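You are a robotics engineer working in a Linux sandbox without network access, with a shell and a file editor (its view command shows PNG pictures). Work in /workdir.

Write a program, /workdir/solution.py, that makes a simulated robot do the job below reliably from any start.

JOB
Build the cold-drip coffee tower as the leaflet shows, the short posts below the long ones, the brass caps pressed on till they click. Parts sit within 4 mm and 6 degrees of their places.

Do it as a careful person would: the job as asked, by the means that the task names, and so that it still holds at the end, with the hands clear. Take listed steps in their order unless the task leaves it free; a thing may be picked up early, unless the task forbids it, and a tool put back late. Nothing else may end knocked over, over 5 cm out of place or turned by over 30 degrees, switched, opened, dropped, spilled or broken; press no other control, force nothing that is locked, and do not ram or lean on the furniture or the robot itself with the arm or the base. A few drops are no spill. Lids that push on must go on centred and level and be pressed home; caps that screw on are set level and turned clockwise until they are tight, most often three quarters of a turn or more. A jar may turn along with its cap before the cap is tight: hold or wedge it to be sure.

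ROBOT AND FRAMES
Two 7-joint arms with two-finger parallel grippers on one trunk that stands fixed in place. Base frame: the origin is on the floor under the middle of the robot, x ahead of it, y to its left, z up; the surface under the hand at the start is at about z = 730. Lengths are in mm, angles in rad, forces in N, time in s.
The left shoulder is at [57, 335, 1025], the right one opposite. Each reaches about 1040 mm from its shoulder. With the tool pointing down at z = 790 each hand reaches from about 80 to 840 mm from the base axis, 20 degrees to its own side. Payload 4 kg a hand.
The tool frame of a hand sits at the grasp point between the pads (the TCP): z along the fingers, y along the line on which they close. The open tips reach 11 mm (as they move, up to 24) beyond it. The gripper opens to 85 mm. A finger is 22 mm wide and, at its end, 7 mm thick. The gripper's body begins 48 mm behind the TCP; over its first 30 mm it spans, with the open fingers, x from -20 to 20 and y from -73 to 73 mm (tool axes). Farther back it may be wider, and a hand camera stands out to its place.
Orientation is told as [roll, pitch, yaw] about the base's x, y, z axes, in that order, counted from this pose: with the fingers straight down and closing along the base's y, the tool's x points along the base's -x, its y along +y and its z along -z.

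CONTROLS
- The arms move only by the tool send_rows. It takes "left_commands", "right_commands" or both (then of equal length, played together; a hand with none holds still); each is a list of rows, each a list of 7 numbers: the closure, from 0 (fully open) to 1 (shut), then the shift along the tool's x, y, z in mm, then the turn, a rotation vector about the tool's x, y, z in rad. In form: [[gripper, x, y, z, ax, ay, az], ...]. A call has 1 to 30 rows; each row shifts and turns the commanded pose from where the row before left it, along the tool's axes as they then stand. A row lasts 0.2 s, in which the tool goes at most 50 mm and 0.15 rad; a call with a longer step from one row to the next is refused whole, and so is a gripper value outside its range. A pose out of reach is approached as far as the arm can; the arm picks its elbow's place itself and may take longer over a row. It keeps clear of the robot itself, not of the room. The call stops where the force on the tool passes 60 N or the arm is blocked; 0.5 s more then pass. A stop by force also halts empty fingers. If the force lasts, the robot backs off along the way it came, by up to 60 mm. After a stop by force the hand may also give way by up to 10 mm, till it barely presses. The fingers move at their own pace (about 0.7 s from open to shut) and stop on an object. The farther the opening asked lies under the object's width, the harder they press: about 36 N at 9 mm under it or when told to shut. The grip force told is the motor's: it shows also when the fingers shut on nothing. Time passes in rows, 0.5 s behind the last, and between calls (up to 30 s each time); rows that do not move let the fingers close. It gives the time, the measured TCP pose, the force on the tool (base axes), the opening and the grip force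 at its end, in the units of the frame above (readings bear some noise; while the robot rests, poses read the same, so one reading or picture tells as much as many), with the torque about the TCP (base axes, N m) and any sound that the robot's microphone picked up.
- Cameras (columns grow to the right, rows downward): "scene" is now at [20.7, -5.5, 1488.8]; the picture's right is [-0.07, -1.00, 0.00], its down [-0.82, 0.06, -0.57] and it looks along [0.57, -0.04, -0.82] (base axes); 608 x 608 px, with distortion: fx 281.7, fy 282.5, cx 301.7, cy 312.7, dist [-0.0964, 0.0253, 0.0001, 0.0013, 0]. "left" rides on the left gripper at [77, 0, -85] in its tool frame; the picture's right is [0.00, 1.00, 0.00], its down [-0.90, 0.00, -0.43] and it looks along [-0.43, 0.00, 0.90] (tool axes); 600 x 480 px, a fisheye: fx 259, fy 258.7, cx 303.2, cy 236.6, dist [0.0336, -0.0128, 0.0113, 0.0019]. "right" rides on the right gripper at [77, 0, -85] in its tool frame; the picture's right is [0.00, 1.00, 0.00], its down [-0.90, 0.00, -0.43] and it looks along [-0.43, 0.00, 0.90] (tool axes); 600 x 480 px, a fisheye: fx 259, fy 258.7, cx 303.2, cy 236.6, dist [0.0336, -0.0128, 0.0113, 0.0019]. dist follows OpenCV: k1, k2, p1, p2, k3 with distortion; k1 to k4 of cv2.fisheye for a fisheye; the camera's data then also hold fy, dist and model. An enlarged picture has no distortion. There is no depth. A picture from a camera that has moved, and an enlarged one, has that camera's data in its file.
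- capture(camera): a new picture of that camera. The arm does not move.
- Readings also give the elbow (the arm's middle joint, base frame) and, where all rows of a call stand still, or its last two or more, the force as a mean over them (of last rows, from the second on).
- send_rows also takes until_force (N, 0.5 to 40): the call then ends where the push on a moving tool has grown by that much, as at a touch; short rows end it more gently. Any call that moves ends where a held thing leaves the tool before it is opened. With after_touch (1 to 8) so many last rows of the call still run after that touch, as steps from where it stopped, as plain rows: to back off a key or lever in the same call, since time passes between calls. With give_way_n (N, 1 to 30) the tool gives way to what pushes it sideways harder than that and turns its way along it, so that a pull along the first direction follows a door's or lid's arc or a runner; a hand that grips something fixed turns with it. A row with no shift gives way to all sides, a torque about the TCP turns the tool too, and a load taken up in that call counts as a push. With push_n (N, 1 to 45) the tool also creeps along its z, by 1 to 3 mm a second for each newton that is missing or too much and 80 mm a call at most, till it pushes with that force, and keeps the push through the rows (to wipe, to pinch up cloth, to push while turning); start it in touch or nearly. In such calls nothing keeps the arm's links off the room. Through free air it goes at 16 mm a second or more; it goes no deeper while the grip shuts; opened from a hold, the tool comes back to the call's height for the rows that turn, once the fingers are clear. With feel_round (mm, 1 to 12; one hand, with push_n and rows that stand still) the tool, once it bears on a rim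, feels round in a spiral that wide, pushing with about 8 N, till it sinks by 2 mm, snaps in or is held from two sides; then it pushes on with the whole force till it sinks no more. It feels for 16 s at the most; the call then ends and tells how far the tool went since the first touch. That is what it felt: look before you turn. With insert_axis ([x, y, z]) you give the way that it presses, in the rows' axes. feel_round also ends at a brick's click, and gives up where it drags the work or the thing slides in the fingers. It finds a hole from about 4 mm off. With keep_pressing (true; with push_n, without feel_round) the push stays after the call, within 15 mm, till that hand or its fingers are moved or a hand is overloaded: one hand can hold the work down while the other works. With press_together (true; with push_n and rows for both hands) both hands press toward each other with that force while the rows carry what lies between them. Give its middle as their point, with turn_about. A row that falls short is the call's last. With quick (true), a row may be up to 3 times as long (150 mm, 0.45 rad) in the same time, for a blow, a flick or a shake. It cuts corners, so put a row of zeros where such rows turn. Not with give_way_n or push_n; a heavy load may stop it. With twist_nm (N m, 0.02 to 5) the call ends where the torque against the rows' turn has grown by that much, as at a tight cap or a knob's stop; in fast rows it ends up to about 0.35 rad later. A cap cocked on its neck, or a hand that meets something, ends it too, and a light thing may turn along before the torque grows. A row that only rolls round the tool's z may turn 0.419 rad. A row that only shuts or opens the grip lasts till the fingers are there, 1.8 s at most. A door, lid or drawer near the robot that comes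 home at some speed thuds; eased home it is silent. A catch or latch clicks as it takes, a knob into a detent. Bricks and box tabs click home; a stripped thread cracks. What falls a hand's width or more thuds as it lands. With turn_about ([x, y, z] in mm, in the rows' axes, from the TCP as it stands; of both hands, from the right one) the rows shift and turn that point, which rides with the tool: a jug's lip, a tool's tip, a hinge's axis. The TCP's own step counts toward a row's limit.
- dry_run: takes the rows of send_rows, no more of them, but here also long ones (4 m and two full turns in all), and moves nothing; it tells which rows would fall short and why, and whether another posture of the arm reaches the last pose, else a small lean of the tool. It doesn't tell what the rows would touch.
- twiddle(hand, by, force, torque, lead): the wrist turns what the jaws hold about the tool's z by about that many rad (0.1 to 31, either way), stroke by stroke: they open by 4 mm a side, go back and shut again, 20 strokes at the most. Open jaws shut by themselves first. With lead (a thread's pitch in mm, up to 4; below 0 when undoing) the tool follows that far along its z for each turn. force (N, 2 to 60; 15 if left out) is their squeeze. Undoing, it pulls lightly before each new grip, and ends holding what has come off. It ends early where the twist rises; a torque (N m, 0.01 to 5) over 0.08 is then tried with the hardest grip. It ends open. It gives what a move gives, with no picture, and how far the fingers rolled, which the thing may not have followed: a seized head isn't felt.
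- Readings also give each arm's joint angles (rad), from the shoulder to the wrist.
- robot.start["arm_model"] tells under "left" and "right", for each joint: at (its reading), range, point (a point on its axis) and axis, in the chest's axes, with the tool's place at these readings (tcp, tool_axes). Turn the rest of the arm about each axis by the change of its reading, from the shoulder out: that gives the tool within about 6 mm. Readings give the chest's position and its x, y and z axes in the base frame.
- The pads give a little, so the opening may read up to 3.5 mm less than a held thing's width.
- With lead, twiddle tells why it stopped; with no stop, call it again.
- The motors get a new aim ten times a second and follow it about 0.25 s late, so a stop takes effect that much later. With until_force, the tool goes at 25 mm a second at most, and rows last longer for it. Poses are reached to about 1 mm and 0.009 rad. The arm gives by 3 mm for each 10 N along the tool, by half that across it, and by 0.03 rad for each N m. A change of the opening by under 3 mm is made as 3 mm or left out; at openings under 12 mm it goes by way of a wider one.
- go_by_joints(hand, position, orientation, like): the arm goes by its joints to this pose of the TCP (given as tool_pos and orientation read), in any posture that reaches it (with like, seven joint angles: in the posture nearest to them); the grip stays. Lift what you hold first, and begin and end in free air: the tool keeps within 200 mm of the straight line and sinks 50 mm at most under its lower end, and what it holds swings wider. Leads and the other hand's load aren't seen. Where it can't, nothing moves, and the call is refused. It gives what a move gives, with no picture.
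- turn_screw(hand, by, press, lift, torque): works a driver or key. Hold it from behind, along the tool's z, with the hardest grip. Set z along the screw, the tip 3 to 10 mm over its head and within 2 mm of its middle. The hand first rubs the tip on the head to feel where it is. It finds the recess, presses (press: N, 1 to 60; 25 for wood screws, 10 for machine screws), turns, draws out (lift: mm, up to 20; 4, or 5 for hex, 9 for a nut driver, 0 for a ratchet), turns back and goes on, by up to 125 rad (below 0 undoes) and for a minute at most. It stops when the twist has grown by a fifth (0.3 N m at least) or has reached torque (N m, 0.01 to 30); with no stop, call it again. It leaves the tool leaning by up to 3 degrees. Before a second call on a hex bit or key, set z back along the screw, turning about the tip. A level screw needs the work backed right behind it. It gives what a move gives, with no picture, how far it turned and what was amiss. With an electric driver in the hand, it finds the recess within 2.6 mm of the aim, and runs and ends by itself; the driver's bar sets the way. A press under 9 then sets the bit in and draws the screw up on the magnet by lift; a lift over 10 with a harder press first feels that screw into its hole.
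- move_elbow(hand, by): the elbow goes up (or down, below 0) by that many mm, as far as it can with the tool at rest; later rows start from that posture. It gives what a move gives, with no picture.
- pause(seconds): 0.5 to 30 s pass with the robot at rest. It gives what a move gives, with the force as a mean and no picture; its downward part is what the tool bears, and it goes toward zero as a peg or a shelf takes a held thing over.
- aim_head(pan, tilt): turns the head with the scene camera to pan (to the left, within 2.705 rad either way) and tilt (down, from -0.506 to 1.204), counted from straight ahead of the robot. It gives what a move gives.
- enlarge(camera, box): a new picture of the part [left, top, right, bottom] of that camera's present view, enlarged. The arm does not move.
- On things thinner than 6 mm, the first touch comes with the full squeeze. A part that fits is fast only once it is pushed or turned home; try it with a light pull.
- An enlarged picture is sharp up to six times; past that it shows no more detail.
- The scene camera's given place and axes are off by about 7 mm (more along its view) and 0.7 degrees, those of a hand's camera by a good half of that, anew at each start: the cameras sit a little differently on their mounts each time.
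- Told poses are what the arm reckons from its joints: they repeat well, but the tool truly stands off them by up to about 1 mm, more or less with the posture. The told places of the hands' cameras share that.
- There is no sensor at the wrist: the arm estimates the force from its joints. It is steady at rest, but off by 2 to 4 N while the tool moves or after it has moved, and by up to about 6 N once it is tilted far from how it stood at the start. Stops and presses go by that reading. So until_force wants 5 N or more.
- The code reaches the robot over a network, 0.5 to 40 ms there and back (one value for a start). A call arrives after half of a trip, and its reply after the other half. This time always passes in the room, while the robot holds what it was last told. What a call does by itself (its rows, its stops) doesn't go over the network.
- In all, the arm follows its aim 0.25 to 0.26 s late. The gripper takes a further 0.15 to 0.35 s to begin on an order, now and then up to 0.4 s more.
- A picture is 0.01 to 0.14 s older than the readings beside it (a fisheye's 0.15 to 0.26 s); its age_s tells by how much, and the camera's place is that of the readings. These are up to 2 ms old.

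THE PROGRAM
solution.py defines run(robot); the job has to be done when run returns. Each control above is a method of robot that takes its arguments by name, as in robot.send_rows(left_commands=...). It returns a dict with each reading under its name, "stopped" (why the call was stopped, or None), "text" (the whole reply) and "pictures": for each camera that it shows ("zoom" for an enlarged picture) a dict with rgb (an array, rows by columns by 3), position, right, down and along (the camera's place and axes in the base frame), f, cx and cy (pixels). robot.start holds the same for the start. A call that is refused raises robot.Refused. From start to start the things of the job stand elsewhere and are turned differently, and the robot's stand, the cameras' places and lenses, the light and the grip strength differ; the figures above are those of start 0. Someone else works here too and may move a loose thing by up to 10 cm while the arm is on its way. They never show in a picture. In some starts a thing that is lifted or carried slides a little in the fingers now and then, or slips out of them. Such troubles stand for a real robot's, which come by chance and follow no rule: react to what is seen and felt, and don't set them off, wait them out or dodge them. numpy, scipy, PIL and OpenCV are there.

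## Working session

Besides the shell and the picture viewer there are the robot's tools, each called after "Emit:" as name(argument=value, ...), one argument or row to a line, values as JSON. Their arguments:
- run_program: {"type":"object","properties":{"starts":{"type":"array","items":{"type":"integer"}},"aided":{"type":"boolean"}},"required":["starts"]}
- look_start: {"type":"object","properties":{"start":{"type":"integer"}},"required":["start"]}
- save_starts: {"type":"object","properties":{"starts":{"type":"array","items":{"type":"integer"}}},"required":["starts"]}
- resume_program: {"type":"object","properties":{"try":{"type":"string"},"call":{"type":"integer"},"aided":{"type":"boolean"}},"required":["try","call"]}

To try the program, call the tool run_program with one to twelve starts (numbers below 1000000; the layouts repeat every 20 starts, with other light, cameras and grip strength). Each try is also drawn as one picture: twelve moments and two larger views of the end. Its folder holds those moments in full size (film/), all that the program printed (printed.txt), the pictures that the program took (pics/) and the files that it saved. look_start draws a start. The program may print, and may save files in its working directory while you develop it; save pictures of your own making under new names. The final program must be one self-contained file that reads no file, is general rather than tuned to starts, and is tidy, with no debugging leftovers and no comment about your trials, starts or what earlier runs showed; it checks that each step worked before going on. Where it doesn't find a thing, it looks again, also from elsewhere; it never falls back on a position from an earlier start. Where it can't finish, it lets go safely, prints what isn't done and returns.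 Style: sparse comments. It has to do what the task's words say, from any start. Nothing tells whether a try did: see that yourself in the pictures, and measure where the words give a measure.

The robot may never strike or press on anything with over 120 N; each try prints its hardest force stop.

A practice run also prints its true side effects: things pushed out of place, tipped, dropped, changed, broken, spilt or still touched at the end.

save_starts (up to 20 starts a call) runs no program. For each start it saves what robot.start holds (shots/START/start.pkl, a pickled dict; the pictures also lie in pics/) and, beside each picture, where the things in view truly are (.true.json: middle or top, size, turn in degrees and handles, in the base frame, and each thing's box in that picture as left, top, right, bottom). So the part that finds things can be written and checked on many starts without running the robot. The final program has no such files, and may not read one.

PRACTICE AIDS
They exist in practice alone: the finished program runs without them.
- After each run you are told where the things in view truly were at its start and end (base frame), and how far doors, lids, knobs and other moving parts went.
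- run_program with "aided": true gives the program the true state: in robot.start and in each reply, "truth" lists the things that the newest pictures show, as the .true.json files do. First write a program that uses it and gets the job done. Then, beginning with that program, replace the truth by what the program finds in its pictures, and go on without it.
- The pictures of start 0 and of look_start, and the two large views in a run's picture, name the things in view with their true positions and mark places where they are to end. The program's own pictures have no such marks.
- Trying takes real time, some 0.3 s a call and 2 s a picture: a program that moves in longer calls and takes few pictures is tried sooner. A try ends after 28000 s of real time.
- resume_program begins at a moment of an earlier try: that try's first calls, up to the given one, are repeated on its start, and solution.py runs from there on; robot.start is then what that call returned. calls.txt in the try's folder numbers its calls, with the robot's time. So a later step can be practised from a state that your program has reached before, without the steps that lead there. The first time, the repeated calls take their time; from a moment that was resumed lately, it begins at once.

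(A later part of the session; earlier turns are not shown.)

```bash
cd /workdir && cat src/6_robot.py src/7_planning.py
```

```text
# ---------------------------------------------------------------- driving the arms

SWIVELS = (-0.7, -0.35, 0.0, 0.3, 0.6, 0.9)


class Link:
    """The robot and its latest readings."""

    def __init__(self, robot):
        self.robot, self.now, self.cameras = robot, dict(robot.start), dict(robot.start['pictures'])

    def call(self, control, **arguments):
        try:
            reply = getattr(self.robot, control)(**arguments)
        except self.robot.Refused as refusal:
            raise Trouble(f'{control} was refused: {refusal}')
        self.now.update(reply)
        return reply

    def capture(self, camera):
        return self.call('capture', camera=camera)['pictures'][camera]

    def enlarge(self, camera, centre, size):
        """A square enlargement, moved as far as needed to lie within the camera's picture."""
        whole = np.array(self.cameras[camera]['rgb'].shape[1::-1])
        size = min(size, whole.min())
        corner = np.clip(centre - size / 2, 0, whole - size)
        box = [int(v) for v in (*corner, *(corner + size))]
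        return self.call('enlarge', camera=camera, box=box)['pictures']['zoom']


class Arm:
    def __init__(self, link, name, room):
        self.link, self.name, self.room, self.other = link, name, room, None
        self.side = 1 if name == 'left' else -1
        self.rest = np.array([-0.2 if name == 'left' else 0.05, 0.2, 0, 1.25, 0, 0.7, 1.2])
        self.fix, self.calibrated = np.zeros(6), False
        self.mounts = [inverse(self.tool) @ View(link.cameras[name], self.fix).told]
        self.aim, self.opening = self.tool, FULL_GAP
        self.load = self.hold = None        # the part in the fingers and its pose in the tool frame

    def reading(self, what):
        return np.array(self.link.now[f'{self.name}_{what}'], float)

    @property
    def tool(self):
        return pose(self.reading('tool_pos'), Rotation.from_euler('xyz', self.reading('orientation')).as_matrix() @ FINGERS_DOWN)

    @property
    def q(self):
        return self.reading('joint angles')

    @property
    def gap(self):
        return float(self.reading('finger_gap'))

    @property
    def mount(self):
        """The camera's told pose in the tool frame, averaged over all pictures."""
        mean = np.mean(self.mounts, 0)
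        return pose(mean[:3, 3], Rotation.from_matrix(mean[:3, :3]).as_matrix())

    def balls(self):
        return hand_balls(self.gap, self.load and moved_balls(self.hold, self.load.shape.balls()))

    def obstacles(self, *but, top=True):
        """The room and the other arm in its rest posture."""
        tool, joints = forward(self.other.side, self.other.rest)
        hand = np.vstack([BODY_BALLS[BODY_BALLS[:, 3] > 21], [(0, y, -30, 55) for y in (-25, 25)]])
        return self.room.obstacles(*but, arms=np.vstack([moved_balls(tool, hand), np.c_[link_balls(joints)]]), top=top)

    def postures(self, paths, obstacles, near=None):
        """For each path of tool poses the cost and joint angles of the best posture along it."""
        choices = [(swivel, sign) for swivel in SWIVELS for sign in (1, -1)]
        q = np.stack([backward(self.side, paths, np.full(paths.shape[:-2], s), sign) for s, sign in choices])
        cost = awkwardness(q).max(-1) + np.array([1.5 * (s - 0.1) ** 2 + 0.5 * (sign < 0) for s, sign in choices])[:, None]
        cost[~(np.abs(np.diff(q, axis=-2)).sum(-2).max(-1) < 1.2)] = np.inf
        fit = np.isfinite(cost)
        if fit.any():
            room = obstacles.link_clearance(forward(self.side, q[fit])[1]).min(-1)
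            cost[fit] += np.where(room > 15, np.maximum(0, 45 - room) / 4, np.inf) \
                + 0.3 * np.abs(q[fit][:, 0] - self.rest) @ [1, 1, 1, 0, 1, 0, 0.5]
            cost[fit] += 0 if near is None else 8 * np.abs(q[fit][:, 0] - near).max(1)
        best = cost.argmin(0), np.arange(len(paths))
        return cost[best], q[best]

    def jump(self, tool, like):
        """One move by the joints."""
        angles = Rotation.from_matrix(tool[:3, :3] @ FINGERS_DOWN).as_euler('xyz')
        reply = self.link.call('go_by_joints', hand=self.name, position=tool[:3, 3].tolist(),
                               orientation=angles.tolist(), like=like.tolist())
        self.aim = self.tool if reply['stopped'] else tool
        if reply['stopped']:
            raise Trouble(f'the {self.name} arm was stopped: {reply["stopped"]}')

    def travel(self, goal, tool=None):
        """Goes to a posture along a clear route."""
        self.other.park()
        self.follow(goal, tool)

    def follow(self, goal, tool=None):
        route = find_route(self.side, self.q, goal, self.balls(), self.obstacles(), self.rest)
        legs = [q for a, b in zip(route, route[1:]) for q in short_legs(self.side, a, b)]
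        for q in legs:
            self.jump(tool if q is legs[-1] and tool is not None else forward(self.side, q)[0], q)

    def park(self):
        if np.abs(self.q - self.rest).max() > 0.15:
            self.follow(self.rest)

    def rows(self, steps, **options):
        rows = [[1 - self.opening / FULL_GAP, *map(float, step)] for step in steps]
        return self.link.call('send_rows', **{f'{self.name}_commands': rows}, **options)

    def glide(self, goal, stride=15.0, **options):
        """Moves straight to a tool pose; tells whether it got there without a stop."""
        shift, swing = goal[:3, 3] - self.aim[:3, 3], rotation_between(self.aim, goal)
        count = int(min(max(np.linalg.norm(shift) / stride, np.linalg.norm(swing) / 0.06) + 1, 30))
        axes = [self.aim[:3, :3] @ Rotation.from_rotvec(swing * k / count).as_matrix() for k in range(count)]
        reply = self.rows([np.r_[shift @ a, swing] / count for a in axes], **options)
        self.aim = self.tool if reply['stopped'] else goal
        return not reply['stopped']

    def open_to(self, gap):
        self.opening = float(np.clip(gap, 0, FULL_GAP))
        self.rows(np.zeros((1, 6)))

    def look(self, points=None, settle=True):
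        """A view from the hand's camera, enlarged to the given points; its tool is the hand's exact pose."""
        if settle:
            self.link.call('pause', seconds=0.5)
        if points is None:
            picture = self.link.capture(self.name)
        else:
            whole = View(self.link.cameras[self.name], self.fix)
            whole.frame = self.tool @ self.mount @ nudge(self.fix)
            pixels = np.clip(whole.project(points), 0, whole.image.shape[1::-1])
            picture = self.link.enlarge(self.name, (pixels.min(0) + pixels.max(0)) / 2, max(np.ptp(pixels, axis=0).max(), 100))
        view = View(picture, self.fix, moved_balls(self.tool, finger_balls(self.gap)))
        self.mounts.append(inverse(self.tool) @ view.told)
        view.tool = view.told @ inverse(self.mount)
        return view


def surround(part, margin, frame=None):
    """Points round a part, to frame a picture of it."""
    rims = [circle(r + margin, z, 30)[0] for r, low, high in part.shape.hull for z in (low - margin / 2, high + margin / 2)]
    return carry(part.frame if frame is None else frame, np.vstack(rims))


def calibrate(sightings, sigmas, part_sigma):
    """The camera's fix that best explains sightings (view, part, pose as seen); the parts are moved too."""
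    parts = list({part: 0 for _, part, _ in sightings})
    marks = []
    for view, part, seen in sightings:
        points, tangents = outline(part.shape, seen, view, spacing=20)
        marks.append((view, parts.index(part), points, *in_picture(view, seen, points, tangents), view.scale(seen[:3, 3])))

    def placed(x, k):
        dx, dy, yaw = x[6 + 3 * k:9 + 3 * k] * part_sigma
        return shifted(parts[k].frame, [dx, dy, 0]) @ spun(yaw / 60)

    def misses(x):
        found = [x]
        for view, k, points, pixels, normals, scale in marks:
            view.frame = view.told @ nudge(x[:6] * sigmas)
            miss = ((view.project(carry(placed(x, k), points)) - pixels) * normals).sum(1) / scale
            found.append(miss * 40 / np.sqrt(len(miss)))
        return np.concatenate(found)

    x = np.zeros(6 + 3 * len(parts))
    for slack in (30, 1.5):
        x = least_squares(misses, x, loss='soft_l1', f_scale=slack).x
    error = np.median(np.abs(misses(x))) * np.sqrt(np.mean([len(m[2]) for m in marks])) / 40
    return x[:6] * sigmas, {part: placed(x, k) for k, part in enumerate(parts)}, error
# ---------------------------------------------------------------- choosing a grasp

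@dataclass(eq=False)
class Grip:
    width: float
    height: float           # of the grasp point on the part's axis
    depth: float            # how far the finger tips reach past that point
    leans: tuple            # angles in degrees between the fingers and the axis
    spare: float = 7        # room on each side of the open fingers
    offset: float = 0       # of the grasp point along the line of closing
    cost: float = 0

    @property
    def opening(self):
        return min(self.width + 2 * self.spare, FULL_GAP)

    def tool(self, lean, spin):
        """The tool's pose in the part's frame."""
        return pose([0, self.offset, self.height], leaning(0, np.radians(lean), spin)) \
            @ pose([0, 0, self.depth - tip_reach(self.width)])


GRIPS = {
    SHORT_POST: [Grip(20, 82, 14, (20, 30, 40, 60, 75))],
    LONG_POST: [Grip(20, 118, 14, (20, 30, 40, 60, 75))],
    CARAFE: [Grip(68, 24, 10, (55, 65, 45)), Grip(47.5, 80, 10, (30, 20, 45, 60, 90), cost=5)],
    CYLINDER: [Grip(54, 70, 14, (35, 25, 45, 60, 75))],
    FILTER: [Grip(14, 78, 7, (20, 10, 30, 45), spare=6)],
    VALVE: [Grip(52, 42, 6, (25, 35, 15, 45), spare=6)],
    FLASK: [Grip(43, 104, 8, (35, 45, 25, 60))],
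    STOPPER: [Grip(14, 25, 4.5, (30, 20, 40), spare=6)],
    CAP: [Grip(19, 15, 5, (70, 60, 80), spare=6)],
    SHELF: [Grip(68, 1 + 11 * np.sin(np.radians(lean)), 0, (lean,), spare=9, offset=offset, cost=lean / 5)
            for lean in (0, 6, 12, 18, 24, 30) for offset in (-51, 51)],
}
SPINS = np.arange(24) * np.pi / 12
LOOK_BACK, LEAVE_BACK, LIFT, HOVER = 80.0, 60.0, 60.0, 22.0


@dataclass
class Seat:
    """Where a part is to go: its pose there, how deep it goes in, and the parts that take it."""
    frame: np.ndarray
    depth: float
    takers: list
    mouth: np.ndarray       # points on the rims or pins that it has to meet


@dataclass
class Plan:
    cost: float
    taking_cost: float
    arm: Arm
    grip: Grip
    on_part: np.ndarray     # the tool's pose in the part's frame
    posture: np.ndarray     # for the look before the grasp


def backed(tool, distance):
    return tool @ pose([0, 0, -distance])


def crowding(obstacles, paths, balls, least=2.0):
    """A cost for how near the hand comes to things along each path."""
    room = obstacles.hand_clearance(paths, balls).min(-1)
    return np.where(room > least, 12 * np.maximum(0, 1 - room / 22) ** 2, np.inf)


def path_costs(arm, paths, balls, obstacles):
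    cost, q = arm.postures(paths[:, [0, len(paths[0]) // 2, -1]], obstacles)
    fit = np.isfinite(cost)
    if fit.any():
        cost[fit] += crowding(obstacles, paths[fit], balls)
    return cost, q[:, 0]


def clears_table(tools, grip):
    tips = np.array([(x, y, tip_reach(grip.width)) for x in (-11, 11) for y in (-grip.opening / 2, grip.opening / 2)])
    rest = hand_balls(grip.opening)[PAD_BALLS:]
    return (carry(tools, tips)[..., 2].min(-1) > TABLE_Z + 0.6) \
        & ((carry(tools, rest[:, :3])[..., 2] - rest[:, 3]).min(-1) > TABLE_Z + 5)


def taking(arm, part, grip, on_part):
    """Costs and first postures for taking a part with the tool at these poses on it."""
    tools = part.frame @ on_part
    paths = np.stack([backed(tools, LOOK_BACK), backed(tools, LOOK_BACK / 3), tools,
                      raised(tools, LIFT / 3), raised(tools, LIFT)], 1)
    cost, q = path_costs(arm, paths, hand_balls(grip.opening), arm.obstacles(part, top=False))
    return np.where(clears_table(tools, grip), cost, np.inf), q


def placing(arm, part, grip, hold, seat):
    """Costs, first postures and the part's spins for all ways to set a part so held on its seat."""
    spins = SPINS[::8] if part.shape is SHELF else SPINS
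    tools = seat.frame @ spun(spins) @ inverse(hold)
    paths = np.stack([raised(tools, seat.depth + HOVER), raised(tools, seat.depth / 2), tools,
                      backed(tools, LEAVE_BACK / 3), backed(tools, LEAVE_BACK)], 1)
    obstacles = arm.obstacles(part, *[taker for taker, _ in seat.takers if taker.shape is not BASE], top=False)
    return *path_costs(arm, paths, hand_balls(grip.opening), obstacles), spins


def plan_move(arms, part, seat):
    """The best way to take a part where it stands and set it on its seat."""
    plans = []
    for arm in arms:
        across = max(0, -arm.side * part.frame[1, 3]) / 60
        for grip in GRIPS[part.shape]:
            for rank, lean in enumerate(grip.leans):
                for spin in (np.pi, 0):
                    on_part = spun(SPINS) @ grip.tool(lean, spin)
                    first, q = taking(arm, part, grip, on_part)
                    if np.isfinite(first).any():
                        kinds = on_part[:8 if part.shape is SHELF else 1]
                        second = [placing(arm, part, grip, inverse(tool), seat)[0].min() for tool in kinds]
                        cost = first + np.resize(second, len(SPINS)) + grip.cost + rank + across + 6 * (spin == 0)
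                        plans += [Plan(cost[k], first[k], arm, grip, on_part[k], q[k]) for k in np.flatnonzero(cost < np.inf)]
    if not plans:
        raise Trouble(f'no hand can take the {part.shape.name} there')
    return min(plans, key=lambda plan: plan.cost)


def peeking(arm, goal, seat, posture):
    """A tool pose near the one over the seat from which the camera sees the seat past the held part."""
    over, radius = raised(goal, seat.depth + HOVER) @ inverse(arm.hold), arm.load.shape.radius
    shifts = np.array([turn(2, way) @ [far * (radius + 12), 0, high] for way in SPINS[::2]
                       for far in (0.4, 0.8, 1.3, 1.8) for high in (0, 40)])
    tools, balls, obstacles = shifted(over, shifts), arm.balls(), arm.obstacles()
    seen = np.array([in_sight((tool @ arm.mount)[:3, 3], seat.mouth, moved_balls(tool, balls)).mean() for tool in tools])
    paths = np.stack([tools, shifted(over, shifts / 2)], 1)
    cost, q = arm.postures(paths, obstacles, near=posture)
    cost += crowding(obstacles, paths, balls, least=5) / 2 + np.linalg.norm(shifts, axis=1) / 15 - 25 * seen
    return (tools[cost.argmin()], q[cost.argmin(), 0]) if cost.min() < np.inf else (over, posture)
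```

```bash
cd /workdir && cat src/1_geometry.py src/2_arm.py src/3_seeing.py
```

```text
"""Builds the cold-drip coffee tower. Lengths are in mm, angles in rad, forces in N."""
import heapq
from dataclasses import dataclass, field

import cv2
import numpy as np
from scipy.optimize import least_squares
from scipy.spatial.transform import Rotation

UP = np.array([0.0, 0.0, 1.0])
FINGERS_DOWN = np.diag([-1.0, 1.0, -1.0])
TABLE_Z = 730.0


class Trouble(Exception):
    """A step did not work."""


# ---------------------------------------------------------------- geometry

def unit(v):
    return v / np.maximum(np.linalg.norm(v, axis=-1, keepdims=True), 1e-9)


def turn(axis, angle):
    """Rotation matrices about coordinate axis 0, 1 or 2."""
    angle = np.asarray(angle, float)
    i, j = (axis + 1) % 3, (axis + 2) % 3
    m = np.zeros(angle.shape + (3, 3))
    m[..., axis, axis] = 1
    m[..., i, i] = m[..., j, j] = np.cos(angle)
    m[..., j, i] = np.sin(angle)
    m[..., i, j] = -np.sin(angle)
    return m


def pose(place=(0, 0, 0), axes=np.eye(3)):
    place, axes = np.asarray(place, float), np.asarray(axes, float)
    m = np.zeros(np.broadcast_shapes(place.shape[:-1], axes.shape[:-2]) + (4, 4))
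    m[..., :3, :3], m[..., :3, 3], m[..., 3, 3] = axes, place, 1
    return m


def spun(angle):
    return pose(axes=turn(2, angle))


def shifted(frame, by):
    return pose(by) @ frame


def raised(frame, height):
    return shifted(frame, np.multiply.outer(height, UP))


def nudge(step):
    """The pose for three shifts and a rotation vector."""
    return pose(step[:3], Rotation.from_rotvec(step[3:6]).as_matrix())


def inverse(frame):
    return np.linalg.inv(frame)


def carry(frame, points):
    return points @ np.swapaxes(frame[..., :3, :3], -1, -2) + frame[..., None, :3, 3]


def rotation_between(a, b):
    return Rotation.from_matrix(a[:3, :3].T @ b[:3, :3]).as_rotvec()


def yaw_of(frame):
    return np.arctan2(frame[1, 0], frame[0, 0])


def tilt_of(frame):
    return np.arccos(np.clip(frame[2, 2], -1, 1))


def apart(a, b):
    """Level distance of two poses."""
    return np.linalg.norm(a[:2, 3] - b[:2, 3])


def leaning(heading, lean, spin=np.pi):
    """Tool axes with the fingers leaning toward heading; a spin of pi has the camera on top."""
    return turn(2, heading) @ turn(1, -np.asarray(lean)) @ FINGERS_DOWN @ turn(2, spin)


# ---------------------------------------------------------------- the arms' shape

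JOINT_LIMITS = np.array([[-3.05, -2.19, -3.05, 0.04, -3.05, -2.04, -3.05],
                         [3.05, 2.19, 3.05, 2.53, 3.05, 2.04, 3.05]])
JOINT_OFFSETS = np.array([[60, 330, 896.4], [0, 5.4, 128.4], [0, 6.4, 210.4], [0, -6.4, 210.4],
                          [0, -6.4, 208.4], [0, -0.3, 105.9], [0, 0, 167.5]])
UPPER_ARM, FOREARM, HAND = 420.8, 314.3, 309.55
TOOL_IN_FLANGE = np.diag([-1.0, -1.0, 1.0])
FULL_GAP = 85.2


def forward(side, q):
    """The tool's pose and the joints' places; side is 1 for the left arm, -1 for the right."""
    axes, place, joints = np.eye(3), np.zeros(q.shape[:-1] + (3,)), []
    for i, offset in enumerate(JOINT_OFFSETS * [1, side, 1]):
        place = place + axes @ offset
        joints.append(place)
        axes = axes @ (turn(1, q[..., i]) if i % 2 else turn(2, (side if i else -side) * q[..., i]))
    return pose(place + 142.05 * axes[..., 2], axes @ TOOL_IN_FLANGE), np.stack(joints, -2)


def backward(side, tool, swivel, wrist_sign):
    """Joint angles for tool poses, the elbow swivelled outward from upright; NaN out of reach."""
    shoulder = np.array([59, side * 335, 1024.8])
    swivel = np.asarray(swivel)[..., None]
    wrist = tool[..., :3, 3] - HAND * tool[..., :3, 2]
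    with np.errstate(invalid='ignore'):
        for _ in range(3):
            span = np.linalg.norm(wrist - shoulder, axis=-1, keepdims=True)
            out = (wrist - shoulder) / span
            top = unit(UP - out[..., 2:] * out)
            along = (UPPER_ARM ** 2 - FOREARM ** 2 + span ** 2) / (2 * span)
            off = np.cos(swivel) * top + np.sin(swivel) * side * np.cross(top, out)
            upper = along * out + np.sqrt(UPPER_ARM ** 2 - along ** 2) * off
            a, b = np.arctan2(upper[..., 1], upper[..., 0]), np.arccos(upper[..., 2] / UPPER_ARM)
            axes = turn(2, a) @ turn(1, b)
            fore = np.einsum('...ji,...j->...i', axes, wrist - shoulder - upper)
            c, d = np.arctan2(fore[..., 1], fore[..., 0]), np.arccos(fore[..., 2] / FOREARM)
            m = np.swapaxes(axes @ turn(2, c) @ turn(1, d), -1, -2) @ tool[..., :3, :3] @ TOOL_IN_FLANGE
            s = wrist_sign
            q = np.stack([-side * a, b, side * c, d, side * np.arctan2(s * m[..., 1, 2], s * m[..., 0, 2]),
                          s * np.arccos(m[..., 2, 2]), side * np.arctan2(s * m[..., 2, 1], -s * m[..., 2, 0])], -1)
            wrist = wrist + tool[..., :3, 3] - forward(side, q)[0][..., :3, 3]
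    return q


def awkwardness(q):
    """A cost that grows toward joint limits and singular postures; infinite at them."""
    room = np.concatenate([np.minimum(q - JOINT_LIMITS[0], JOINT_LIMITS[1] - q),
                           q[..., 3:4] - 0.3, np.abs(q[..., 5:6]) - 0.1, q[..., 1:2] + 0.05], -1)
    cost = (np.maximum(0, 1 - room / 0.4) ** 2).sum(-1) * 6
    return np.where((room > 0.08).all(-1), cost, np.inf)


def tip_reach(gap):
    """How far the finger tips stand beyond the TCP."""
    return np.sqrt(57.15 ** 2 - (gap / 2 - 5.2) ** 2) - 32.6


def finger_balls(gap):
    """Balls (x, y, z, radius) in the tool frame that fill the fingers; the pads come first."""
    half, tip = gap / 2, tip_reach(gap)
    one = [(x, half + 3.3, tip - z, 3.4) for x in (-7.7, 0, 7.7) for z in (3.4, 11, 19, 27, 35)]
    one += [(x, half + 10, tip - z, 4) for x in (-3.5, 3.5) for z in (11, 22, 33)]
    one += [(x, half + y, tip - z, 8) for x in (-11, 11) for y, z in ((8, 45), (23, 48))]
    knee = np.array([half + 23, tip - 48]), np.array([56 + gap * 0.11, -64 - gap * 0.27])
    root = np.array([half + 8, tip - 45]), np.array([13, -80])
    for a, b in (knee, root):
        one += [(x, *(a + t * (b - a)), 9) for x in (-10, 10) for t in (0.33, 0.66, 1)]
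    one = np.array(one)
    return np.stack([one, one * [1, -1, 1, 1]], 1).reshape(-1, 4)


PAD_BALLS = 30
BODY_BALLS = np.array(
    [(0, y, -67, 21) for y in (-12, 12)] + [(0, y, -88, 22) for y in (-24, 0, 24)]
    + [(x, y, -112, 18) for x in (-14, 14) for y in (-16, 16)]
    + [(-40, y, z, 19) for y in (-10, 10) for z in (-97, -112)]
    + [(85, 0, -99, 22), (58, 0, -112, 9)] + [(60, y, -154, 20) for y in (-30, 0, 30)]
    + [(0, 0, z, 42) for z in (-135, -165, -195, -225)] + [(0, 0, -260, 52), (0, 0, -310, 64)], float)


def hand_balls(gap, load=None):
    return np.vstack([finger_balls(gap), BODY_BALLS] + ([] if load is None else [load]))


def moved_balls(frame, balls):
    return np.c_[carry(frame, balls[:, :3]), balls[:, 3]]


def link_balls(joints):
    shoulder, elbow, wrist = (joints[..., i:i + 1, :] for i in (1, 3, 5))
    t = np.linspace(0.2, 1, 5)[:, None]
    places = np.concatenate([shoulder + t * (elbow - shoulder), elbow + t[:-1] * (wrist - elbow)], -2)
    return places, np.array([54, 54, 54, 58, 64, 54, 50, 50, 54.0])


class Obstacles:
    """Boxes, cylinders (each a pose and sizes) and balls that a moving arm keeps clear of."""

    def __init__(self, boxes=(), cylinders=(), balls=np.zeros((0, 4))):
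        self.boxes, self.cylinders, self.balls = list(boxes), list(cylinders), balls

    def distance(self, points, reach=145):
        shape, points = points.shape[:-1], points.reshape(-1, 3).astype(np.float32)
        best = np.full(len(points), reach, np.float32)
        for frame, half in self.boxes:
            over = np.abs(carry(inverse(frame).astype(np.float32), points)) - np.float32(half)
            best = np.minimum(best, np.linalg.norm(np.maximum(over, 0), axis=1) + np.minimum(over.max(1), 0))
        for frame, radius, low, high in self.cylinders:
            middle = frame[:3, 3] + frame[:3, 2] * (low + high) / 2
            offset = points - middle.astype(np.float32)
            square = np.einsum('ij,ij->i', offset, offset)
            near = np.flatnonzero(square < (np.hypot(radius, (high - low) / 2) + reach) ** 2)
            z = offset[near] @ frame[:3, 2]
            side, end = np.sqrt(np.maximum(square[near] - z * z, 0)) - radius, np.abs(z) - (high - low) / 2
            gap = np.hypot(np.maximum(side, 0), np.maximum(end, 0)) + np.minimum(np.maximum(side, end), 0)
            best[near] = np.minimum(best[near], gap)
        for ball in self.balls.astype(np.float32):
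            offset = points - ball[:3]
            best = np.minimum(best, np.sqrt(np.einsum('ij,ij->i', offset, offset)) - ball[3])
        return best.reshape(shape)

    def hand_clearance(self, tools, balls):
        return (self.distance(carry(tools, balls[:, :3])) - balls[:, 3]).min(-1)

    def link_clearance(self, joints):
        places, radii = link_balls(joints)
        return (self.distance(places) - radii).min(-1)

    def clearance(self, side, q, balls):
        tools, joints = forward(side, q)
        return np.minimum(self.hand_clearance(tools, balls), self.link_clearance(joints))


def find_route(side, start, goal, balls, obstacles, rest):
    """Postures from start to goal whose straight joint moves keep clear of the obstacles."""
    ends = obstacles.clearance(side, np.array([start, goal]), balls)
    end_places = forward(side, np.array([start, goal]))[0][:, :3, 3]

    def is_free(a, b, margin):
        q = np.linspace(a, b, int(np.abs(b - a) @ [70, 70, 50, 50, 30, 30, 10]) + 3)
        away = np.linalg.norm(forward(side, q)[0][:, None, :3, 3] - end_places, axis=-1)
        needed = np.minimum(margin, (ends - 1.5 + 0.15 * away).min(-1))
        return all((obstacles.clearance(side, q[k::4], balls) >= needed[k::4]).all() for k in range(min(4, len(q))))

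    rng = np.random.default_rng(0)
    for margin, count in ((25, 0), (25, 40), (20, 120), (10, 200)):
        blend = start + rng.random((count, 1)) * (goal - start)
        lifted = blend + rng.random((count, 1)) * (rest - blend) * [0.3, 1, 0.3, 0.5, 0, 0.3, 0]
        extra = np.clip(lifted + rng.normal(0, 0.15, (count, 7)), *(JOINT_LIMITS * 0.97))
        extra[:, 3] = np.maximum(extra[:, 3], 0.4)
        if count:
            extra = extra[obstacles.clearance(side, extra, balls) > margin + 5]
        nodes = np.vstack([start, goal, extra])
        cost = np.abs(nodes[:, None] - nodes).max(-1) + 0.1 * np.abs(nodes[:, None] - nodes).sum(-1) + 0.3
        heap, done = [(0.0, 0.0, [0])], set()
        while heap:
            _, spent, path = heapq.heappop(heap)
            last = path[-1]
            if last in done or (len(path) > 1 and not is_free(nodes[path[-2]], nodes[last], margin)):
                continue
            if last == 1:
                return list(nodes[path])
            done.add(last)
            for k in set(range(len(nodes))) - done:
                heapq.heappush(heap, (spent + cost[last, k] + cost[k, 1], spent + cost[last, k], path + [k]))
    raise Trouble('no clear way for the arm')


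def short_legs(side, a, b):
    """Splits a joint move till the tool stays near the straight line of each leg."""
    places = forward(side, np.linspace(a, b, 15))[0][:, :3, 3]
    sag = min(places[0, 2], places[-1, 2]) - places[:, 2].min()
    if sag < 25 and np.linalg.norm(places - np.linspace(places[0], places[-1], 15), axis=1).max() < 100:
        return [b]
    return short_legs(side, a, (a + b) / 2) + short_legs(side, (a + b) / 2, b)


# ---------------------------------------------------------------- pictures

class View:
    """A picture and its camera; fix is the calibrated step from the told pose to the true one."""

    def __init__(self, picture, fix, balls=np.zeros((0, 4))):
        self.picture, self.balls = picture, balls
        axes = Rotation.from_matrix(np.array([picture[k] for k in ('right', 'down', 'along')]).T).as_matrix()
        self.told = pose(picture['position'], axes)
        self.frame = self.told @ nudge(fix)
        self.image = cv2.GaussianBlur(np.sqrt(picture['rgb'].astype(np.float32) + 8) * 20, (0, 0), 0.7)
        column = cv2.blur(self.image, (1, 7))
        slope = np.linalg.norm(column[:, 2:] - column[:, :-2], axis=2)
        self.grain = np.median(slope[picture['rgb'][:, 1:-1].max(2) >= np.median(picture['rgb'])]) + 0.1

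    @property
    def eye(self):
        return self.frame[:3, 3]

    def project(self, points):
        p = self.picture
        x, y, z = np.moveaxis((points - self.eye) @ self.frame[:3, :3], -1, 0)
        if p.get('model') == 'fisheye':
            off = np.hypot(x, y) + 1e-9
            angle = np.minimum(np.arctan2(off, z), 1.5)
            scale = angle * np.polyval([*p['dist'][::-1], 1], angle ** 2) / off
            x, y = x * scale, y * scale
        else:
            x, y = x / np.maximum(z, 1e-3), y / np.maximum(z, 1e-3)
            if 'dist' in p:
                k1, k2, p1, p2, k3 = p['dist']
                r = x * x + y * y
                s = np.polyval([k3, k2, k1, 1], r)
                x, y = x * s + 2 * p1 * x * y + p2 * (r + 2 * x * x), y * s + p1 * (r + 2 * y * y) + 2 * p2 * x * y
        return np.stack([p['f'] * x + p['cx'], p.get('fy', p['f']) * y + p['cy']], -1)

    def shows(self, pixels, border=3):
        height, width = self.image.shape[:2]
        inside = ((pixels > border) & (pixels < [width - 1 - border, height - 1 - border])).all(-1)
        if self.picture.get('model') == 'fisheye':
            inside &= np.linalg.norm(pixels - [self.picture['cx'], self.picture['cy']], axis=-1) < 295 - border
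        return inside

    def scale(self, point):
        """Pixels to the millimetre at a point."""
        return self.picture['f'] / max((point - self.eye) @ self.frame[:3, 2], 0.6 * np.linalg.norm(point - self.eye))


def in_sight(eye, points, balls):
    """Which points the balls do not hide."""
    rays = points - eye
    length = np.linalg.norm(rays, axis=1, keepdims=True)
    centres, radii = balls[:, :3] - eye, balls[:, 3] + 2.2
    along = np.clip(rays / length @ centres.T, 0, length)
    miss = (centres ** 2).sum(1) - 2 * along * (rays / length @ centres.T) + along ** 2
    return ~((miss < radii ** 2) & (np.linalg.norm(centres, axis=1) > radii + 5)).any(1)


def sample(image, pixels):
    """Bilinear samples for a two-dimensional array of pixel places."""
    pixels = np.clip(pixels, -50, 5000).astype(np.float32)
    return cv2.remap(image, pixels[..., 0], pixels[..., 1], cv2.INTER_LINEAR, borderMode=cv2.BORDER_REPLICATE)


def stitch(pictures):
    """Joins enlargements from one camera pose into one picture."""
    f = np.mean([p['f'] for p in pictures])
    spans = np.array([(np.array([[0, 0], p['rgb'].shape[1::-1]]) - [p['cx'], p['cy']]) * f / p['f'] for p in pictures])
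    low = spans[:, 0].min(0)
    size = tuple((spans[:, 1].max(0) - low).astype(int))
    total, weight = np.zeros((*size[::-1], 3), np.float32), np.zeros(size[::-1], np.float32)
    for p, span in zip(pictures, spans):
        warp = np.c_[np.eye(2) * f / p['f'], span[0] - low]
        cover = cv2.warpAffine(np.ones(p['rgb'].shape[:2], np.float32), warp, size) > 0.999
        total[cover] += cv2.warpAffine(p['rgb'].astype(np.float32), warp, size)[cover]
        weight += cover
    return dict(pictures[0], rgb=total / np.maximum(weight, 1)[..., None], f=f, cx=-low[0], cy=-low[1])


def log_colours(rgb):
    """Red and blue against green, and brightness, as logarithms."""
    r, g, b = np.moveaxis(np.log(np.asarray(rgb, np.float32) + 6), -1, 0)
    return np.stack([r - g, b - g, g], -1)
```

```bash
cd /workdir && cat src/5_finding.py dev/trace.py dev/steps.py dev/top.py build.sh viz.py
```

```text
# ---------------------------------------------------------------- finding things on the table

PLAN_STEP = 4.0
PLAN = np.stack(np.meshgrid(np.arange(180, 1400, PLAN_STEP), np.arange(-800, 800, PLAN_STEP), TABLE_Z,
                            indexing='ij'), -1)[:, :, 0]


def above(value, limit, softness):
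    return 0.5 + 0.5 * np.tanh((value - limit) / softness)


def materials(view):
    """How much each pixel looks like each material, judged against the table's blue."""
    colours = log_colours(cv2.GaussianBlur(np.float32(view.picture['rgb']), (0, 0), 1.2))
    pixels = view.project(PLAN)
    seen = sample(colours, pixels)[view.shows(pixels)]
    seen = seen[seen[:, 2] > np.percentile(seen[:, 2], 30)]
    blue = seen[:, 1] - seen[:, 0]
    red, blue, light = np.moveaxis(colours - np.median(seen[blue > np.percentile(blue, 80)], 0), -1, 0)
    warm, yellow = above(red, 0.25, 0.05), above(-blue, 1.05 * red, 0.07)
    brass = above(-blue, 0.62, 0.08) * above(-blue, 1.5 * red, 0.1)
    table = above(blue - red, -0.17, 0.05)
    size = int(0.12 * view.picture['f']) | 1
    around = cv2.blur(table * blue, (size, size)) / (cv2.blur(table, (size, size)) + 1e-3)
    return {'table': table, 'dark': warm * (1 - yellow), 'pale': warm * yellow * (1 - brass), 'brass': brass,
            'white': (1 - table) * (1 - warm) * above(light, 0.1, 0.1),
            'glass': above(around - blue, 0.025, 0.025) * above(blue - red, -0.26, 0.04)}


def largest_patch(mask, opening):
    mask = cv2.morphologyEx(mask.astype(np.uint8), cv2.MORPH_OPEN, np.ones((opening, opening), np.uint8))
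    count, labels, stats, _ = cv2.connectedComponentsWithStats(mask)
    if count < 2:
        return np.zeros((0, 2), np.float32)
    return np.float32(PLAN[labels == 1 + stats[1:, cv2.CC_STAT_AREA].argmax()][:, :2])


def on_plan(view, image):
    pixels = view.project(PLAN)
    return sample(np.float32(image), pixels) * view.shows(pixels)


def find_table(view):
    """The middle of the table's top as a pose, and its half sizes."""
    patch = largest_patch(cv2.blur(on_plan(view, materials(view)['table']), (3, 3)) > 0.5, 3)
    if len(patch) * PLAN_STEP ** 2 < 1e5:
        raise Trouble('the table is not in sight')
    yaw = (np.radians(cv2.minAreaRect(patch)[2]) + np.pi / 4) % (np.pi / 2) - np.pi / 4
    local = patch @ turn(2, yaw)[:2, :2]
    low, high = np.percentile(local, [0.2, 99.8], axis=0)
    low[0] = np.percentile(local[(local[:, 1] < low[1] + 60) | (local[:, 1] > high[1] - 60), 0], 0.5)
    return spun(yaw) @ pose([*(low + high) / 2, TABLE_Z]), (high - low) / 2 + PLAN_STEP / 2


def within(frame, half, points, margin=0.0):
    return (np.abs(carry(inverse(frame), points)[..., :2]) < half[:2] + margin).all(-1)


def find_leaflet(view, table):
    """A box round the standing leaflet, or None."""
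    white = cv2.morphologyEx(on_plan(view, materials(view)['white']), cv2.MORPH_CLOSE, np.ones((9, 9))) > 0.4
    patch = largest_patch(white & within(*table, PLAN, -10), 3)
    if len(patch) * PLAN_STEP ** 2 < 6000:
        return None
    corners = cv2.convexHull(patch)[:, 0]
    sides = np.roll(corners, -1, 0) - corners
    sides = unit(sides[np.abs(sides[:, 1]) > 2 * np.abs(sides[:, 0])])
    axes = [turn(2, np.arctan(-x / y)) for x, y in sides]
    front = min(axes, key=lambda a: (patch @ a[:2, 0]).mean() - (patch @ a[:2, 0]).min())
    local = patch @ front[:2, :2]
    foot = local[:, 0].min()
    left, right = np.percentile(local[local[:, 0] < foot + 80, 1], [100, 0])
    return pose(front @ [foot + 95, (left + right) / 2, TABLE_Z], front), np.array([103, (left - right) / 2 + 10, 320])


def resting_poses(shape):
    """The poses in which a shape can lie still with its middle over the origin; standing comes first."""
    corners = shape.bodies[0].corners - [0, shape.height / 2]
    hull = cv2.convexHull(np.float32(np.vstack([corners, corners * [-1, 1]])))[:, 0]
    found = [pose()]
    for a, b in zip(hull, np.roll(hull, -1, 0)):
        along = unit(b - a)
        out = along[::-1] * [1, -1]
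        if out[0] > -1e-6 and out[1] > -0.99 and a @ along < 3 and b @ along > -3 and (b - a) @ along > 9:
            tilt = np.arctan2(out[0], -out[1])
            found.append(pose(UP * (a @ out), turn(1, tilt)) @ pose(-UP * shape.height / 2))
    return found


def middle_of(part):
    return part.frame[:3, 3] + part.frame[:3, 2] * part.shape.height / 2


RACK_SLOTS = [(shape, np.array([x, y, 14.0])) for shape, x in ((LONG_POST, 30), (SHORT_POST, -30)) for y in (-60, 0, 60)]
RACK_HALF, BLOCK_HALF = np.array([55, 85, 32.0]), np.array([70, 32, 38.0])
BLOCK_HOLE, FLASK_RISE, VALVE_RISE = 37.0, 26.0, 6.0
FULL_TURN = np.arange(0, 2 * np.pi, np.pi / 10)


class Finder:
    """Looks for shapes in one view; what has been found is blanked out for later searches."""
    STEP = 2.5

    def __init__(self, view, table):
        self.view, self.found = view, []
        self.maps, self.edges = materials(view), edge_field(view, 0.9, 1.2)
        x, y = (np.arange(-half, half, self.STEP) for half in table[1])
        self.grid = np.stack(np.meshgrid(x, y, 0, indexing='ij'), -1)[:, :, 0]
        self.table = table[0]
        self.places = carry(self.table, self.grid.reshape(-1, 3))

    def claim(self, part):
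        self.found.append(part)
        for radius, low, high in part.shape.hull:
            rims = np.vstack([circle(radius + 1, z, 8)[0] for z in (low, high)])
            shadow = cv2.convexHull(np.int32(np.clip(self.view.project(carry(part.frame, rims)), -5000, 5000)))
            for name, image in self.maps.items():
                if (name == 'glass') == (part.shape.material == 'glass'):
                    cv2.fillConvexPoly(image, shadow, 0)

    def read(self, image, points):
        pixels = self.view.project(points.reshape(-1, 3))
        values = [sample(image, some[None])[0] for some in np.array_split(pixels, len(pixels) // 30000 + 1)]
        return (np.concatenate(values) * self.view.shows(pixels)).reshape(points.shape[:-1])

    def nearby(self, material, points, reach):
        """The share of a material round each point."""
        size = 2 * int(reach * self.view.scale(points.mean(0))) + 1
        return self.read(cv2.blur(self.maps[material], (size, size)), points)

    def scores(self, shape, rest, places):
        """Fit of colour and outline for a shape that rests so at each of the places."""
        scores, probes = np.zeros(len(places)), carry(rest, shape.balls()[:, :3])
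        some = np.flatnonzero(self.nearby(shape.material, places + probes.mean(0), shape.radius) > 0.08)
        for other in self.found:
            if tilt_of(other.frame) < 0.1:
                room = other.shape.radius + min(shape.radius, 23) - 5
                some = some[np.linalg.norm(places[some, :2] - other.frame[:2, 3], axis=1) > room]
        if not len(some):
            return scores
        colour = self.read(self.maps[shape.material], places[some, None] + probes[::1 + len(probes) // 50]).mean(1)
        some, colour = some[colour > 0.25], colour[colour > 0.25]
        tiles = np.round(places[some, :2] / 70) @ [1, 1000]
        for tile in np.unique(tiles):
            frames, tint = shifted(rest, places[some[tiles == tile]]), colour[tiles == tile]
            points, tangents = outline(shape, frames[tint.argmax()], self.view, spacing=10)
            if len(points) >= 8:
                scores[some[tiles == tile]] = match(self.view, self.edges, frames, points, tangents) * np.sqrt(tint)
        return scores

    def best(self, shape, rests, places):
        """The best score and pose among all these resting poses and places."""
        found = [(0.0, None)]
        for rest in rests if len(places) else ():
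            scores = self.scores(shape, rest, places)
            found.append((scores.max(), shifted(rest, places[scores.argmax()])))
        return max(found, key=lambda f: f[0])

    def rack(self, slots):
        """The best score and pose of the rack, going by the posts in these slots."""
        maps = {shape: np.float32(self.scores(shape, pose(slot * UP), self.places)).reshape(self.grid.shape[:2])
                for shape, slot in dict(slots).items()}
        found = []
        for yaw in np.arange(0, 2 * np.pi, 0.03):
            total = sum(cv2.warpAffine(maps[shape], np.c_[np.eye(2), -(turn(2, yaw) @ slot)[1::-1] / self.STEP],
                                       self.grid.shape[1::-1]) for shape, slot in slots)
            found.append((total.max() / len(slots), self.table @ pose(self.grid.reshape(-1, 3)[total.argmax()], turn(2, yaw))))
        return max(found, key=lambda f: f[0])

    def block(self, flask):
        """The pose of the block that the flask stands in; the flask is at its +x end."""
        frames = pose([*flask.frame[:2, 3], TABLE_Z], turn(2, np.arange(0, 2 * np.pi, 0.03))) @ pose([-BLOCK_HOLE, 0, 0])
        top = np.array([(x, y, BLOCK_HALF[2]) for x in range(-66, 20, 6) for y in (-26, 26)])
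        wood = self.read(self.maps['pale'] + self.maps['brass'], carry(frames, top)).mean(1)
        fit = wood - 0.3 * self.read(self.maps['pale'], carry(frames, top * [1, 1.4, 1])).mean(1)
        return frames[np.convolve(np.tile(fit, 3), np.ones(7), 'same')[len(fit):2 * len(fit)].argmax()]


class Room:
    """What is known of the table and the things on it."""
    ORDER = [BASE, SHELF, SHELF, VALVE, FILTER, STOPPER, FLASK, CYLINDER, CARAFE, CAP, CAP, CAP]

    def __init__(self):
        self.table = self.leaflet = self.rack = self.block = None
        self.posts = [Part(shape, None) for shape, _ in RACK_SLOTS]
        self.parts = self.posts + [Part(shape, None) for shape in self.ORDER]
        self.base = self.parts[len(self.posts)]

    def standing(self, *but):
        return [p for p in self.parts if p.frame is not None and not p.held and p not in but]

    def furnish(self, view):
        self.table = find_table(view)
        self.leaflet = find_leaflet(view, self.table)

    def obstacles(self, *but, arms=np.zeros((0, 4)), top=True):
        frame, (deep, wide) = self.table
        boxes = [(frame @ pose([0, -wide - 508, 0]), [2000, 500, 2000]), (frame @ pose([deep + 500, 0, 0]), [500, 2000, 2000]),
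                 (frame @ pose([0, wide + 520, -300]), [deep, 500, 330]), (pose([-20, 0, 900]), [130, 190, 700])]
        boxes += [(frame @ pose([0, 0, -50]), [deep, wide, 50])] if top else []
        boxes += [box for box in (self.leaflet, (self.rack, RACK_HALF), (self.block, BLOCK_HALF)) if box and box[0] is not None]
        cylinders = [(p.frame, *c) for p in self.standing(*but) for c in p.shape.hull]
        if self.base.frame is not None:
            cylinders += [(self.base.frame @ pose(place), 5, 0, BASE_TOP + PEG_LENGTH) for place in POST_PLACES]
        return Obstacles(boxes, cylinders, arms)

    def take_stock(self, view):
        """Confirms the parts at their places in a wide view and searches for those that are not there."""
        finder, lost = Finder(view, self.table), []
        for part in self.parts:
            if part.built or (part.frame is not None and not part.held and self.is_there(finder, part)):
                part.seen = True
                finder.claim(part)
            elif not part.held:
                lost.append(part)
        racked = [(p, slot) for p, slot in zip(self.posts, RACK_SLOTS) if not p.taken]
        if racked and all(p in lost for p, _ in racked):
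            score, frame = finder.rack([slot for _, slot in racked])
            if score > 0.3:
                self.rack = frame
                for part, (_, slot) in racked:
                    part.frame, part.seen = frame @ pose(slot), True
                    lost.remove(part)
                    finder.claim(part)
        for lying in (False, True):
            for part in lost[:]:
                part.seen = self.search_for(finder, part, lying)
                if part.seen:
                    lost.remove(part)
        self.seat_valve()

    def seat_valve(self):
        """A valve next to the flask stands in the block's second hole."""
        valve, flask = (next(p for p in self.parts if p.shape is shape) for shape in (VALVE, FLASK))
        if all(p.frame is not None and not p.taken for p in (valve, flask)) and apart(valve.frame, flask.frame) < 86:
            x, y = flask.frame[:2, 3] - valve.frame[:2, 3]
            self.block = pose([*(valve.frame + flask.frame)[:2, 3] / 2, TABLE_Z], turn(2, np.arctan2(y, x)))
            valve.frame = pose([*valve.frame[:2, 3], TABLE_Z + VALVE_RISE])

    @staticmethod
    def is_there(finder, part):
        middle = middle_of(part) * [1, 1, 0]
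        return finder.best(part.shape, [shifted(part.frame, -middle)], middle + level_grid(7.5, 2.5))[0] > 0.8 * part.shape.telling

    def search_for(self, finder, part, lying):
        shape, places = part.shape, finder.places
        rests = resting_poses(shape)
        if (shape is CAP) != lying:
            rests = [spun(yaw) @ rest for rest in rests[1:] for yaw in (FULL_TURN if rest[2, 2] > -0.99 else [0])]
        elif shape is FLASK and not part.taken:
            rests, places = [pose(UP * FLASK_RISE)], places[finder.nearby('pale', places + UP * BLOCK_HALF[2], 40) > 0.15]
        else:
            rests = rests[:1]
        if lying and not part.taken and part.frame is None:
            return False
        score, frame = finder.best(shape, rests, places)
        if score < shape.telling:
            return False
        if shape in (BASE, SHELF):
            frame = search(shape, frame @ spun(np.arange(0, THIRD, 0.04)), level_grid(3, 1.5), [finder.view], 1.5, finder.found)[1]
        part.frame = frame
        if shape is FLASK and not part.taken:
            self.block = finder.block(part)
        finder.claim(part)
        return True


# ================= development harness
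import pickle, time, sys, traceback, os
from PIL import Image
np.set_printoptions(precision=2, suppress=True, linewidth=200)
SPENT = {}; T0 = time.time()
def print_error(a, b): say('    aim error', a[:3, 3] - b[:3, 3], np.degrees(rotation_between(b, a)))
LOG = open('log.txt', 'w'); N = [0]; VIEWS = []
def say(*a): print(*a, file=LOG, flush=True)
_call = Link.call
def call(self, control, **k):
    t0 = time.time(); r = _call(self, control, **k); N[0] += 1; SPENT[control] = SPENT.get(control, 0) + np.array([1, time.time() - t0])
    if 'feel_round' in k or 'push_n' in k: say('   ', r['text'].split('\nclock')[0][:420])
    if control in ('send_rows', 'go_by_joints'):
        h = k.get('hand') or ('left' if 'left_commands' in k else 'right')
        rows = k.get(h + '_commands'); opts = {a: b for a, b in k.items() if a not in ('hand', 'position', 'orientation', 'like') and 'commands' not in a}
        extra = [l for l in r['text'].split('\n') if any(w in l.lower() for w in ('sound', 'heard', 'click', 'felt', 'thud', 'left the', 'slid'))]
        say('  #%d t%.0f' % (N[0], r['clock']), h[0], ('rows%d %s %s' % (len(rows), np.sum(rows, 0)[1:4].round(1), opts or '')) if rows else 'joints',
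            'at', np.array(r[h + '_tool_pos']), 'F', np.array(r[h + '_ft_force']), 'gap', r[h + '_finger_gap'], 'g', r[h + '_grasp_force'], (r['stopped'] or '').split('): ')[-1][:45], extra or '')
    return r
Link.call = call
_look = Arm.look
def look(self, *a, **k):
    v = _look(self, *a, **k); v.n = N[0]; p = dict(v.picture)
    p['rgb'] = cv2.imencode('.jpg', p['rgb'], [cv2.IMWRITE_JPEG_QUALITY, 92])[1]
    with open('views.pkl', 'ab') as f:
        pickle.dump(dict(n=N[0], arm=self.name, pic=p, fix=self.fix, balls=np.float32(v.balls), tool=v.tool, gap=self.gap, load=self.load and self.load.shape.name, hold=self.hold,
                         parts=[(q.shape.name, q.frame) for q in self.room.standing()]), f)
    return v
Arm.look = look
_refine = refine
def refine(shape, frame, views, sigmas, *a, **k):
    f, share = _refine(shape, frame, views, sigmas, *a, **k)
    say('    fit', [getattr(v, 'n', 0) for v in views], shape.name, f[:3, 3], 'moved', f[:3, 3] - frame[:3, 3], 'rot', np.degrees(frame[:3, :3] @ rotation_between(frame, f)).round(1), 'share %.2f' % share)
    with open('fits.pkl', 'ab') as g: pickle.dump(([getattr(v, 'n', 0) for v in views], shape.name, frame, f, share), g)
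    return f, share
_calibrate = calibrate
def calibrate(*a):
    r = _calibrate(*a); say('CAL', r[0][:3], np.degrees(r[0][3:]), 'err %.2f' % r[2], len(a[0]), [(p.shape.name, f[:2, 3], round(np.degrees(yaw_of(f)), 1)) for p, f in r[1].items()]); return r
calibrate = calibrate
_plan_move = plan_move
def plan_move(arms, part, *a, **k):
    p = _plan_move(arms, part, *a, **k); T = part.frame @ p.on_part
    say('PLAN', part.shape.name, part.frame[:3, 3].round(), p.arm.name, 'cost %.1f w%d lean %d head %d' % (p.cost, p.grip.width, round(np.degrees(np.arccos(-p.on_part[2, 2]))), np.degrees(np.arctan2(T[1, 2], T[0, 2]))), p.posture)
    return p
SHAPES = {s.name: s for s in (BASE, SHELF, SHORT_POST, LONG_POST, CARAFE, CYLINDER, FLASK, FILTER, VALVE, STOPPER, CAP)}
CLASSES = {}
def save(b, name):
    class P(pickle.Pickler):
        def persistent_id(s, o):
            if isinstance(o, Shape): return ('shape', o.name)
            if o is b.link: return ('link', 0)
            if isinstance(o, View): return ('none', 0)
            if isinstance(o, type) and globals().get(o.__name__) is o and o.__module__ == Part.__module__: return ('class', o.__name__)
    with open('state_%s.pkl' % name, 'wb') as f: P(f).dump((N[0], b))
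    say('STATE', name, 'call', N[0], 'real %.0f' % (time.time() - T0), {k: v.round().tolist() for k, v in SPENT.items()})
def load(robot, path):
    link = Link.__new__(Link); link.robot = robot; link.now = dict(robot.start)
    link.cameras = pickle.load(open(os.path.dirname(path) + '/cameras.pkl', 'rb'))
    class U(pickle.Unpickler):
        def persistent_load(s, i): return {'shape': lambda: SHAPES[i[1]], 'link': lambda: link, 'none': lambda: None, 'class': lambda: globals()[i[1]]}[i[0]]()
    N[0], b = U(open(path, 'rb')).load(); pickle.dump(link.cameras, open('cameras.pkl', 'wb'))
    return b
RESUME = ('/workdir/runs/010_start0/state_1.pkl', 1)
def run(robot):
    try:
        if RESUME: b, first = load(robot, RESUME[0]), RESUME[1]
        else:
            b, first = Builder(robot), 0; b.built = {}
            pickle.dump(b.link.cameras, open('cameras.pkl', 'wb')); b.get_ready()
        b.post_places = getattr(b, 'post_places', POST_PLACES[np.argsort(-carry(b.room.base.frame, POST_PLACES)[:, 0])])
        for step in range(first, 11):
            save(b, step); b.do_step(step)
    except Exception: traceback.print_exc(file=sys.stdout); traceback.print_exc(file=LOG); LOG.flush()
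def run(robot):
    try:
        b = load(robot, '/workdir/runs/011_start0/state_10.pkl'); N[0] = 364
        p = [p for p in b.room.parts if p.shape is SHELF and not p.built][0]
        p.frame, p.built, b.built[10] = pose([640.92, -44.77, 1002.], b.room.base.frame[:3, :3]), True, p
        b.built[5].frame[2, 3] = 850
        for a in b.arms: a.aim, a.opening = a.tool, a.gap
        for step in range(11, 17):
            save(b, step); b.do_step(step)
        save(b, 17)
    except Exception: traceback.print_exc(file=sys.stdout); traceback.print_exc(file=LOG); LOG.flush()
#!/bin/bash
cd /workdir; cat src/[0-9]*.py > solution.py
for d in "$@"; do cat dev/$d.py >> solution.py; done
python3 -m py_compile solution.py
from solution import *
from PIL import Image
from mont import mont
def draw(v,parts,others=(),k=1.0,crop=None,stretch=False):
    im=v.picture['rgb'].astype(float)
    if stretch:
        lo,hi=np.percentile(im,[1,99]);im=(im-lo)/(hi-lo)*255
    im=cv2.resize(np.clip(im,0,255).astype(np.uint8),None,fx=k,fy=k,interpolation=cv2.INTER_CUBIC);U=[]
    for p in parts:
        pts,t=outline(p.shape,p.frame,v,[o for o in others if o is not p])
        for u in (v.project(carry(p.frame,pts))+.5)*k: cv2.circle(im,tuple(u.astype(int)),1,(255,0,255),-1);U.append(u)
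    im=Image.fromarray(im)
    if crop and U:
        c=(np.min(U,0)+np.max(U,0))/2;h=max(np.ptp(U,axis=0).max()/2*1.15,40)
        im=im.crop((int(c[0]-h),int(c[1]-h),int(c[0]+h),int(c[1]+h))).resize((crop,crop),Image.LANCZOS)
    return im
import json,pickle
SH={s.name:s for s in(BASE,SHELF,SHORT_POST,LONG_POST,CARAFE,CYLINDER,FLASK,FILTER,VALVE,STOPPER,CAP)}
def true_frame(o):
    sh=SH[o['name']]
    if o['tilt']<5: return pose([*o['centre'][:2],o['foot_top_z'][0]],turn(2,np.radians(o['yaw']+90)))
    A=turn(2,np.radians(o['yaw']))@turn(1,np.radians(o['tilt']));return pose(o['centre']-A[:,2]*sh.height/2,A)
def truth(s):
    seen={}
    for c in('scene','left','right'):
        for o in json.load(open(f'/workdir/shots/{s%20}/pics/000_{c}.true.json'))['things']: seen[o['name'],tuple(o['centre'])]=o
    return [Part(SH[o['name']],true_frame(o)) for o in seen.values()]
```

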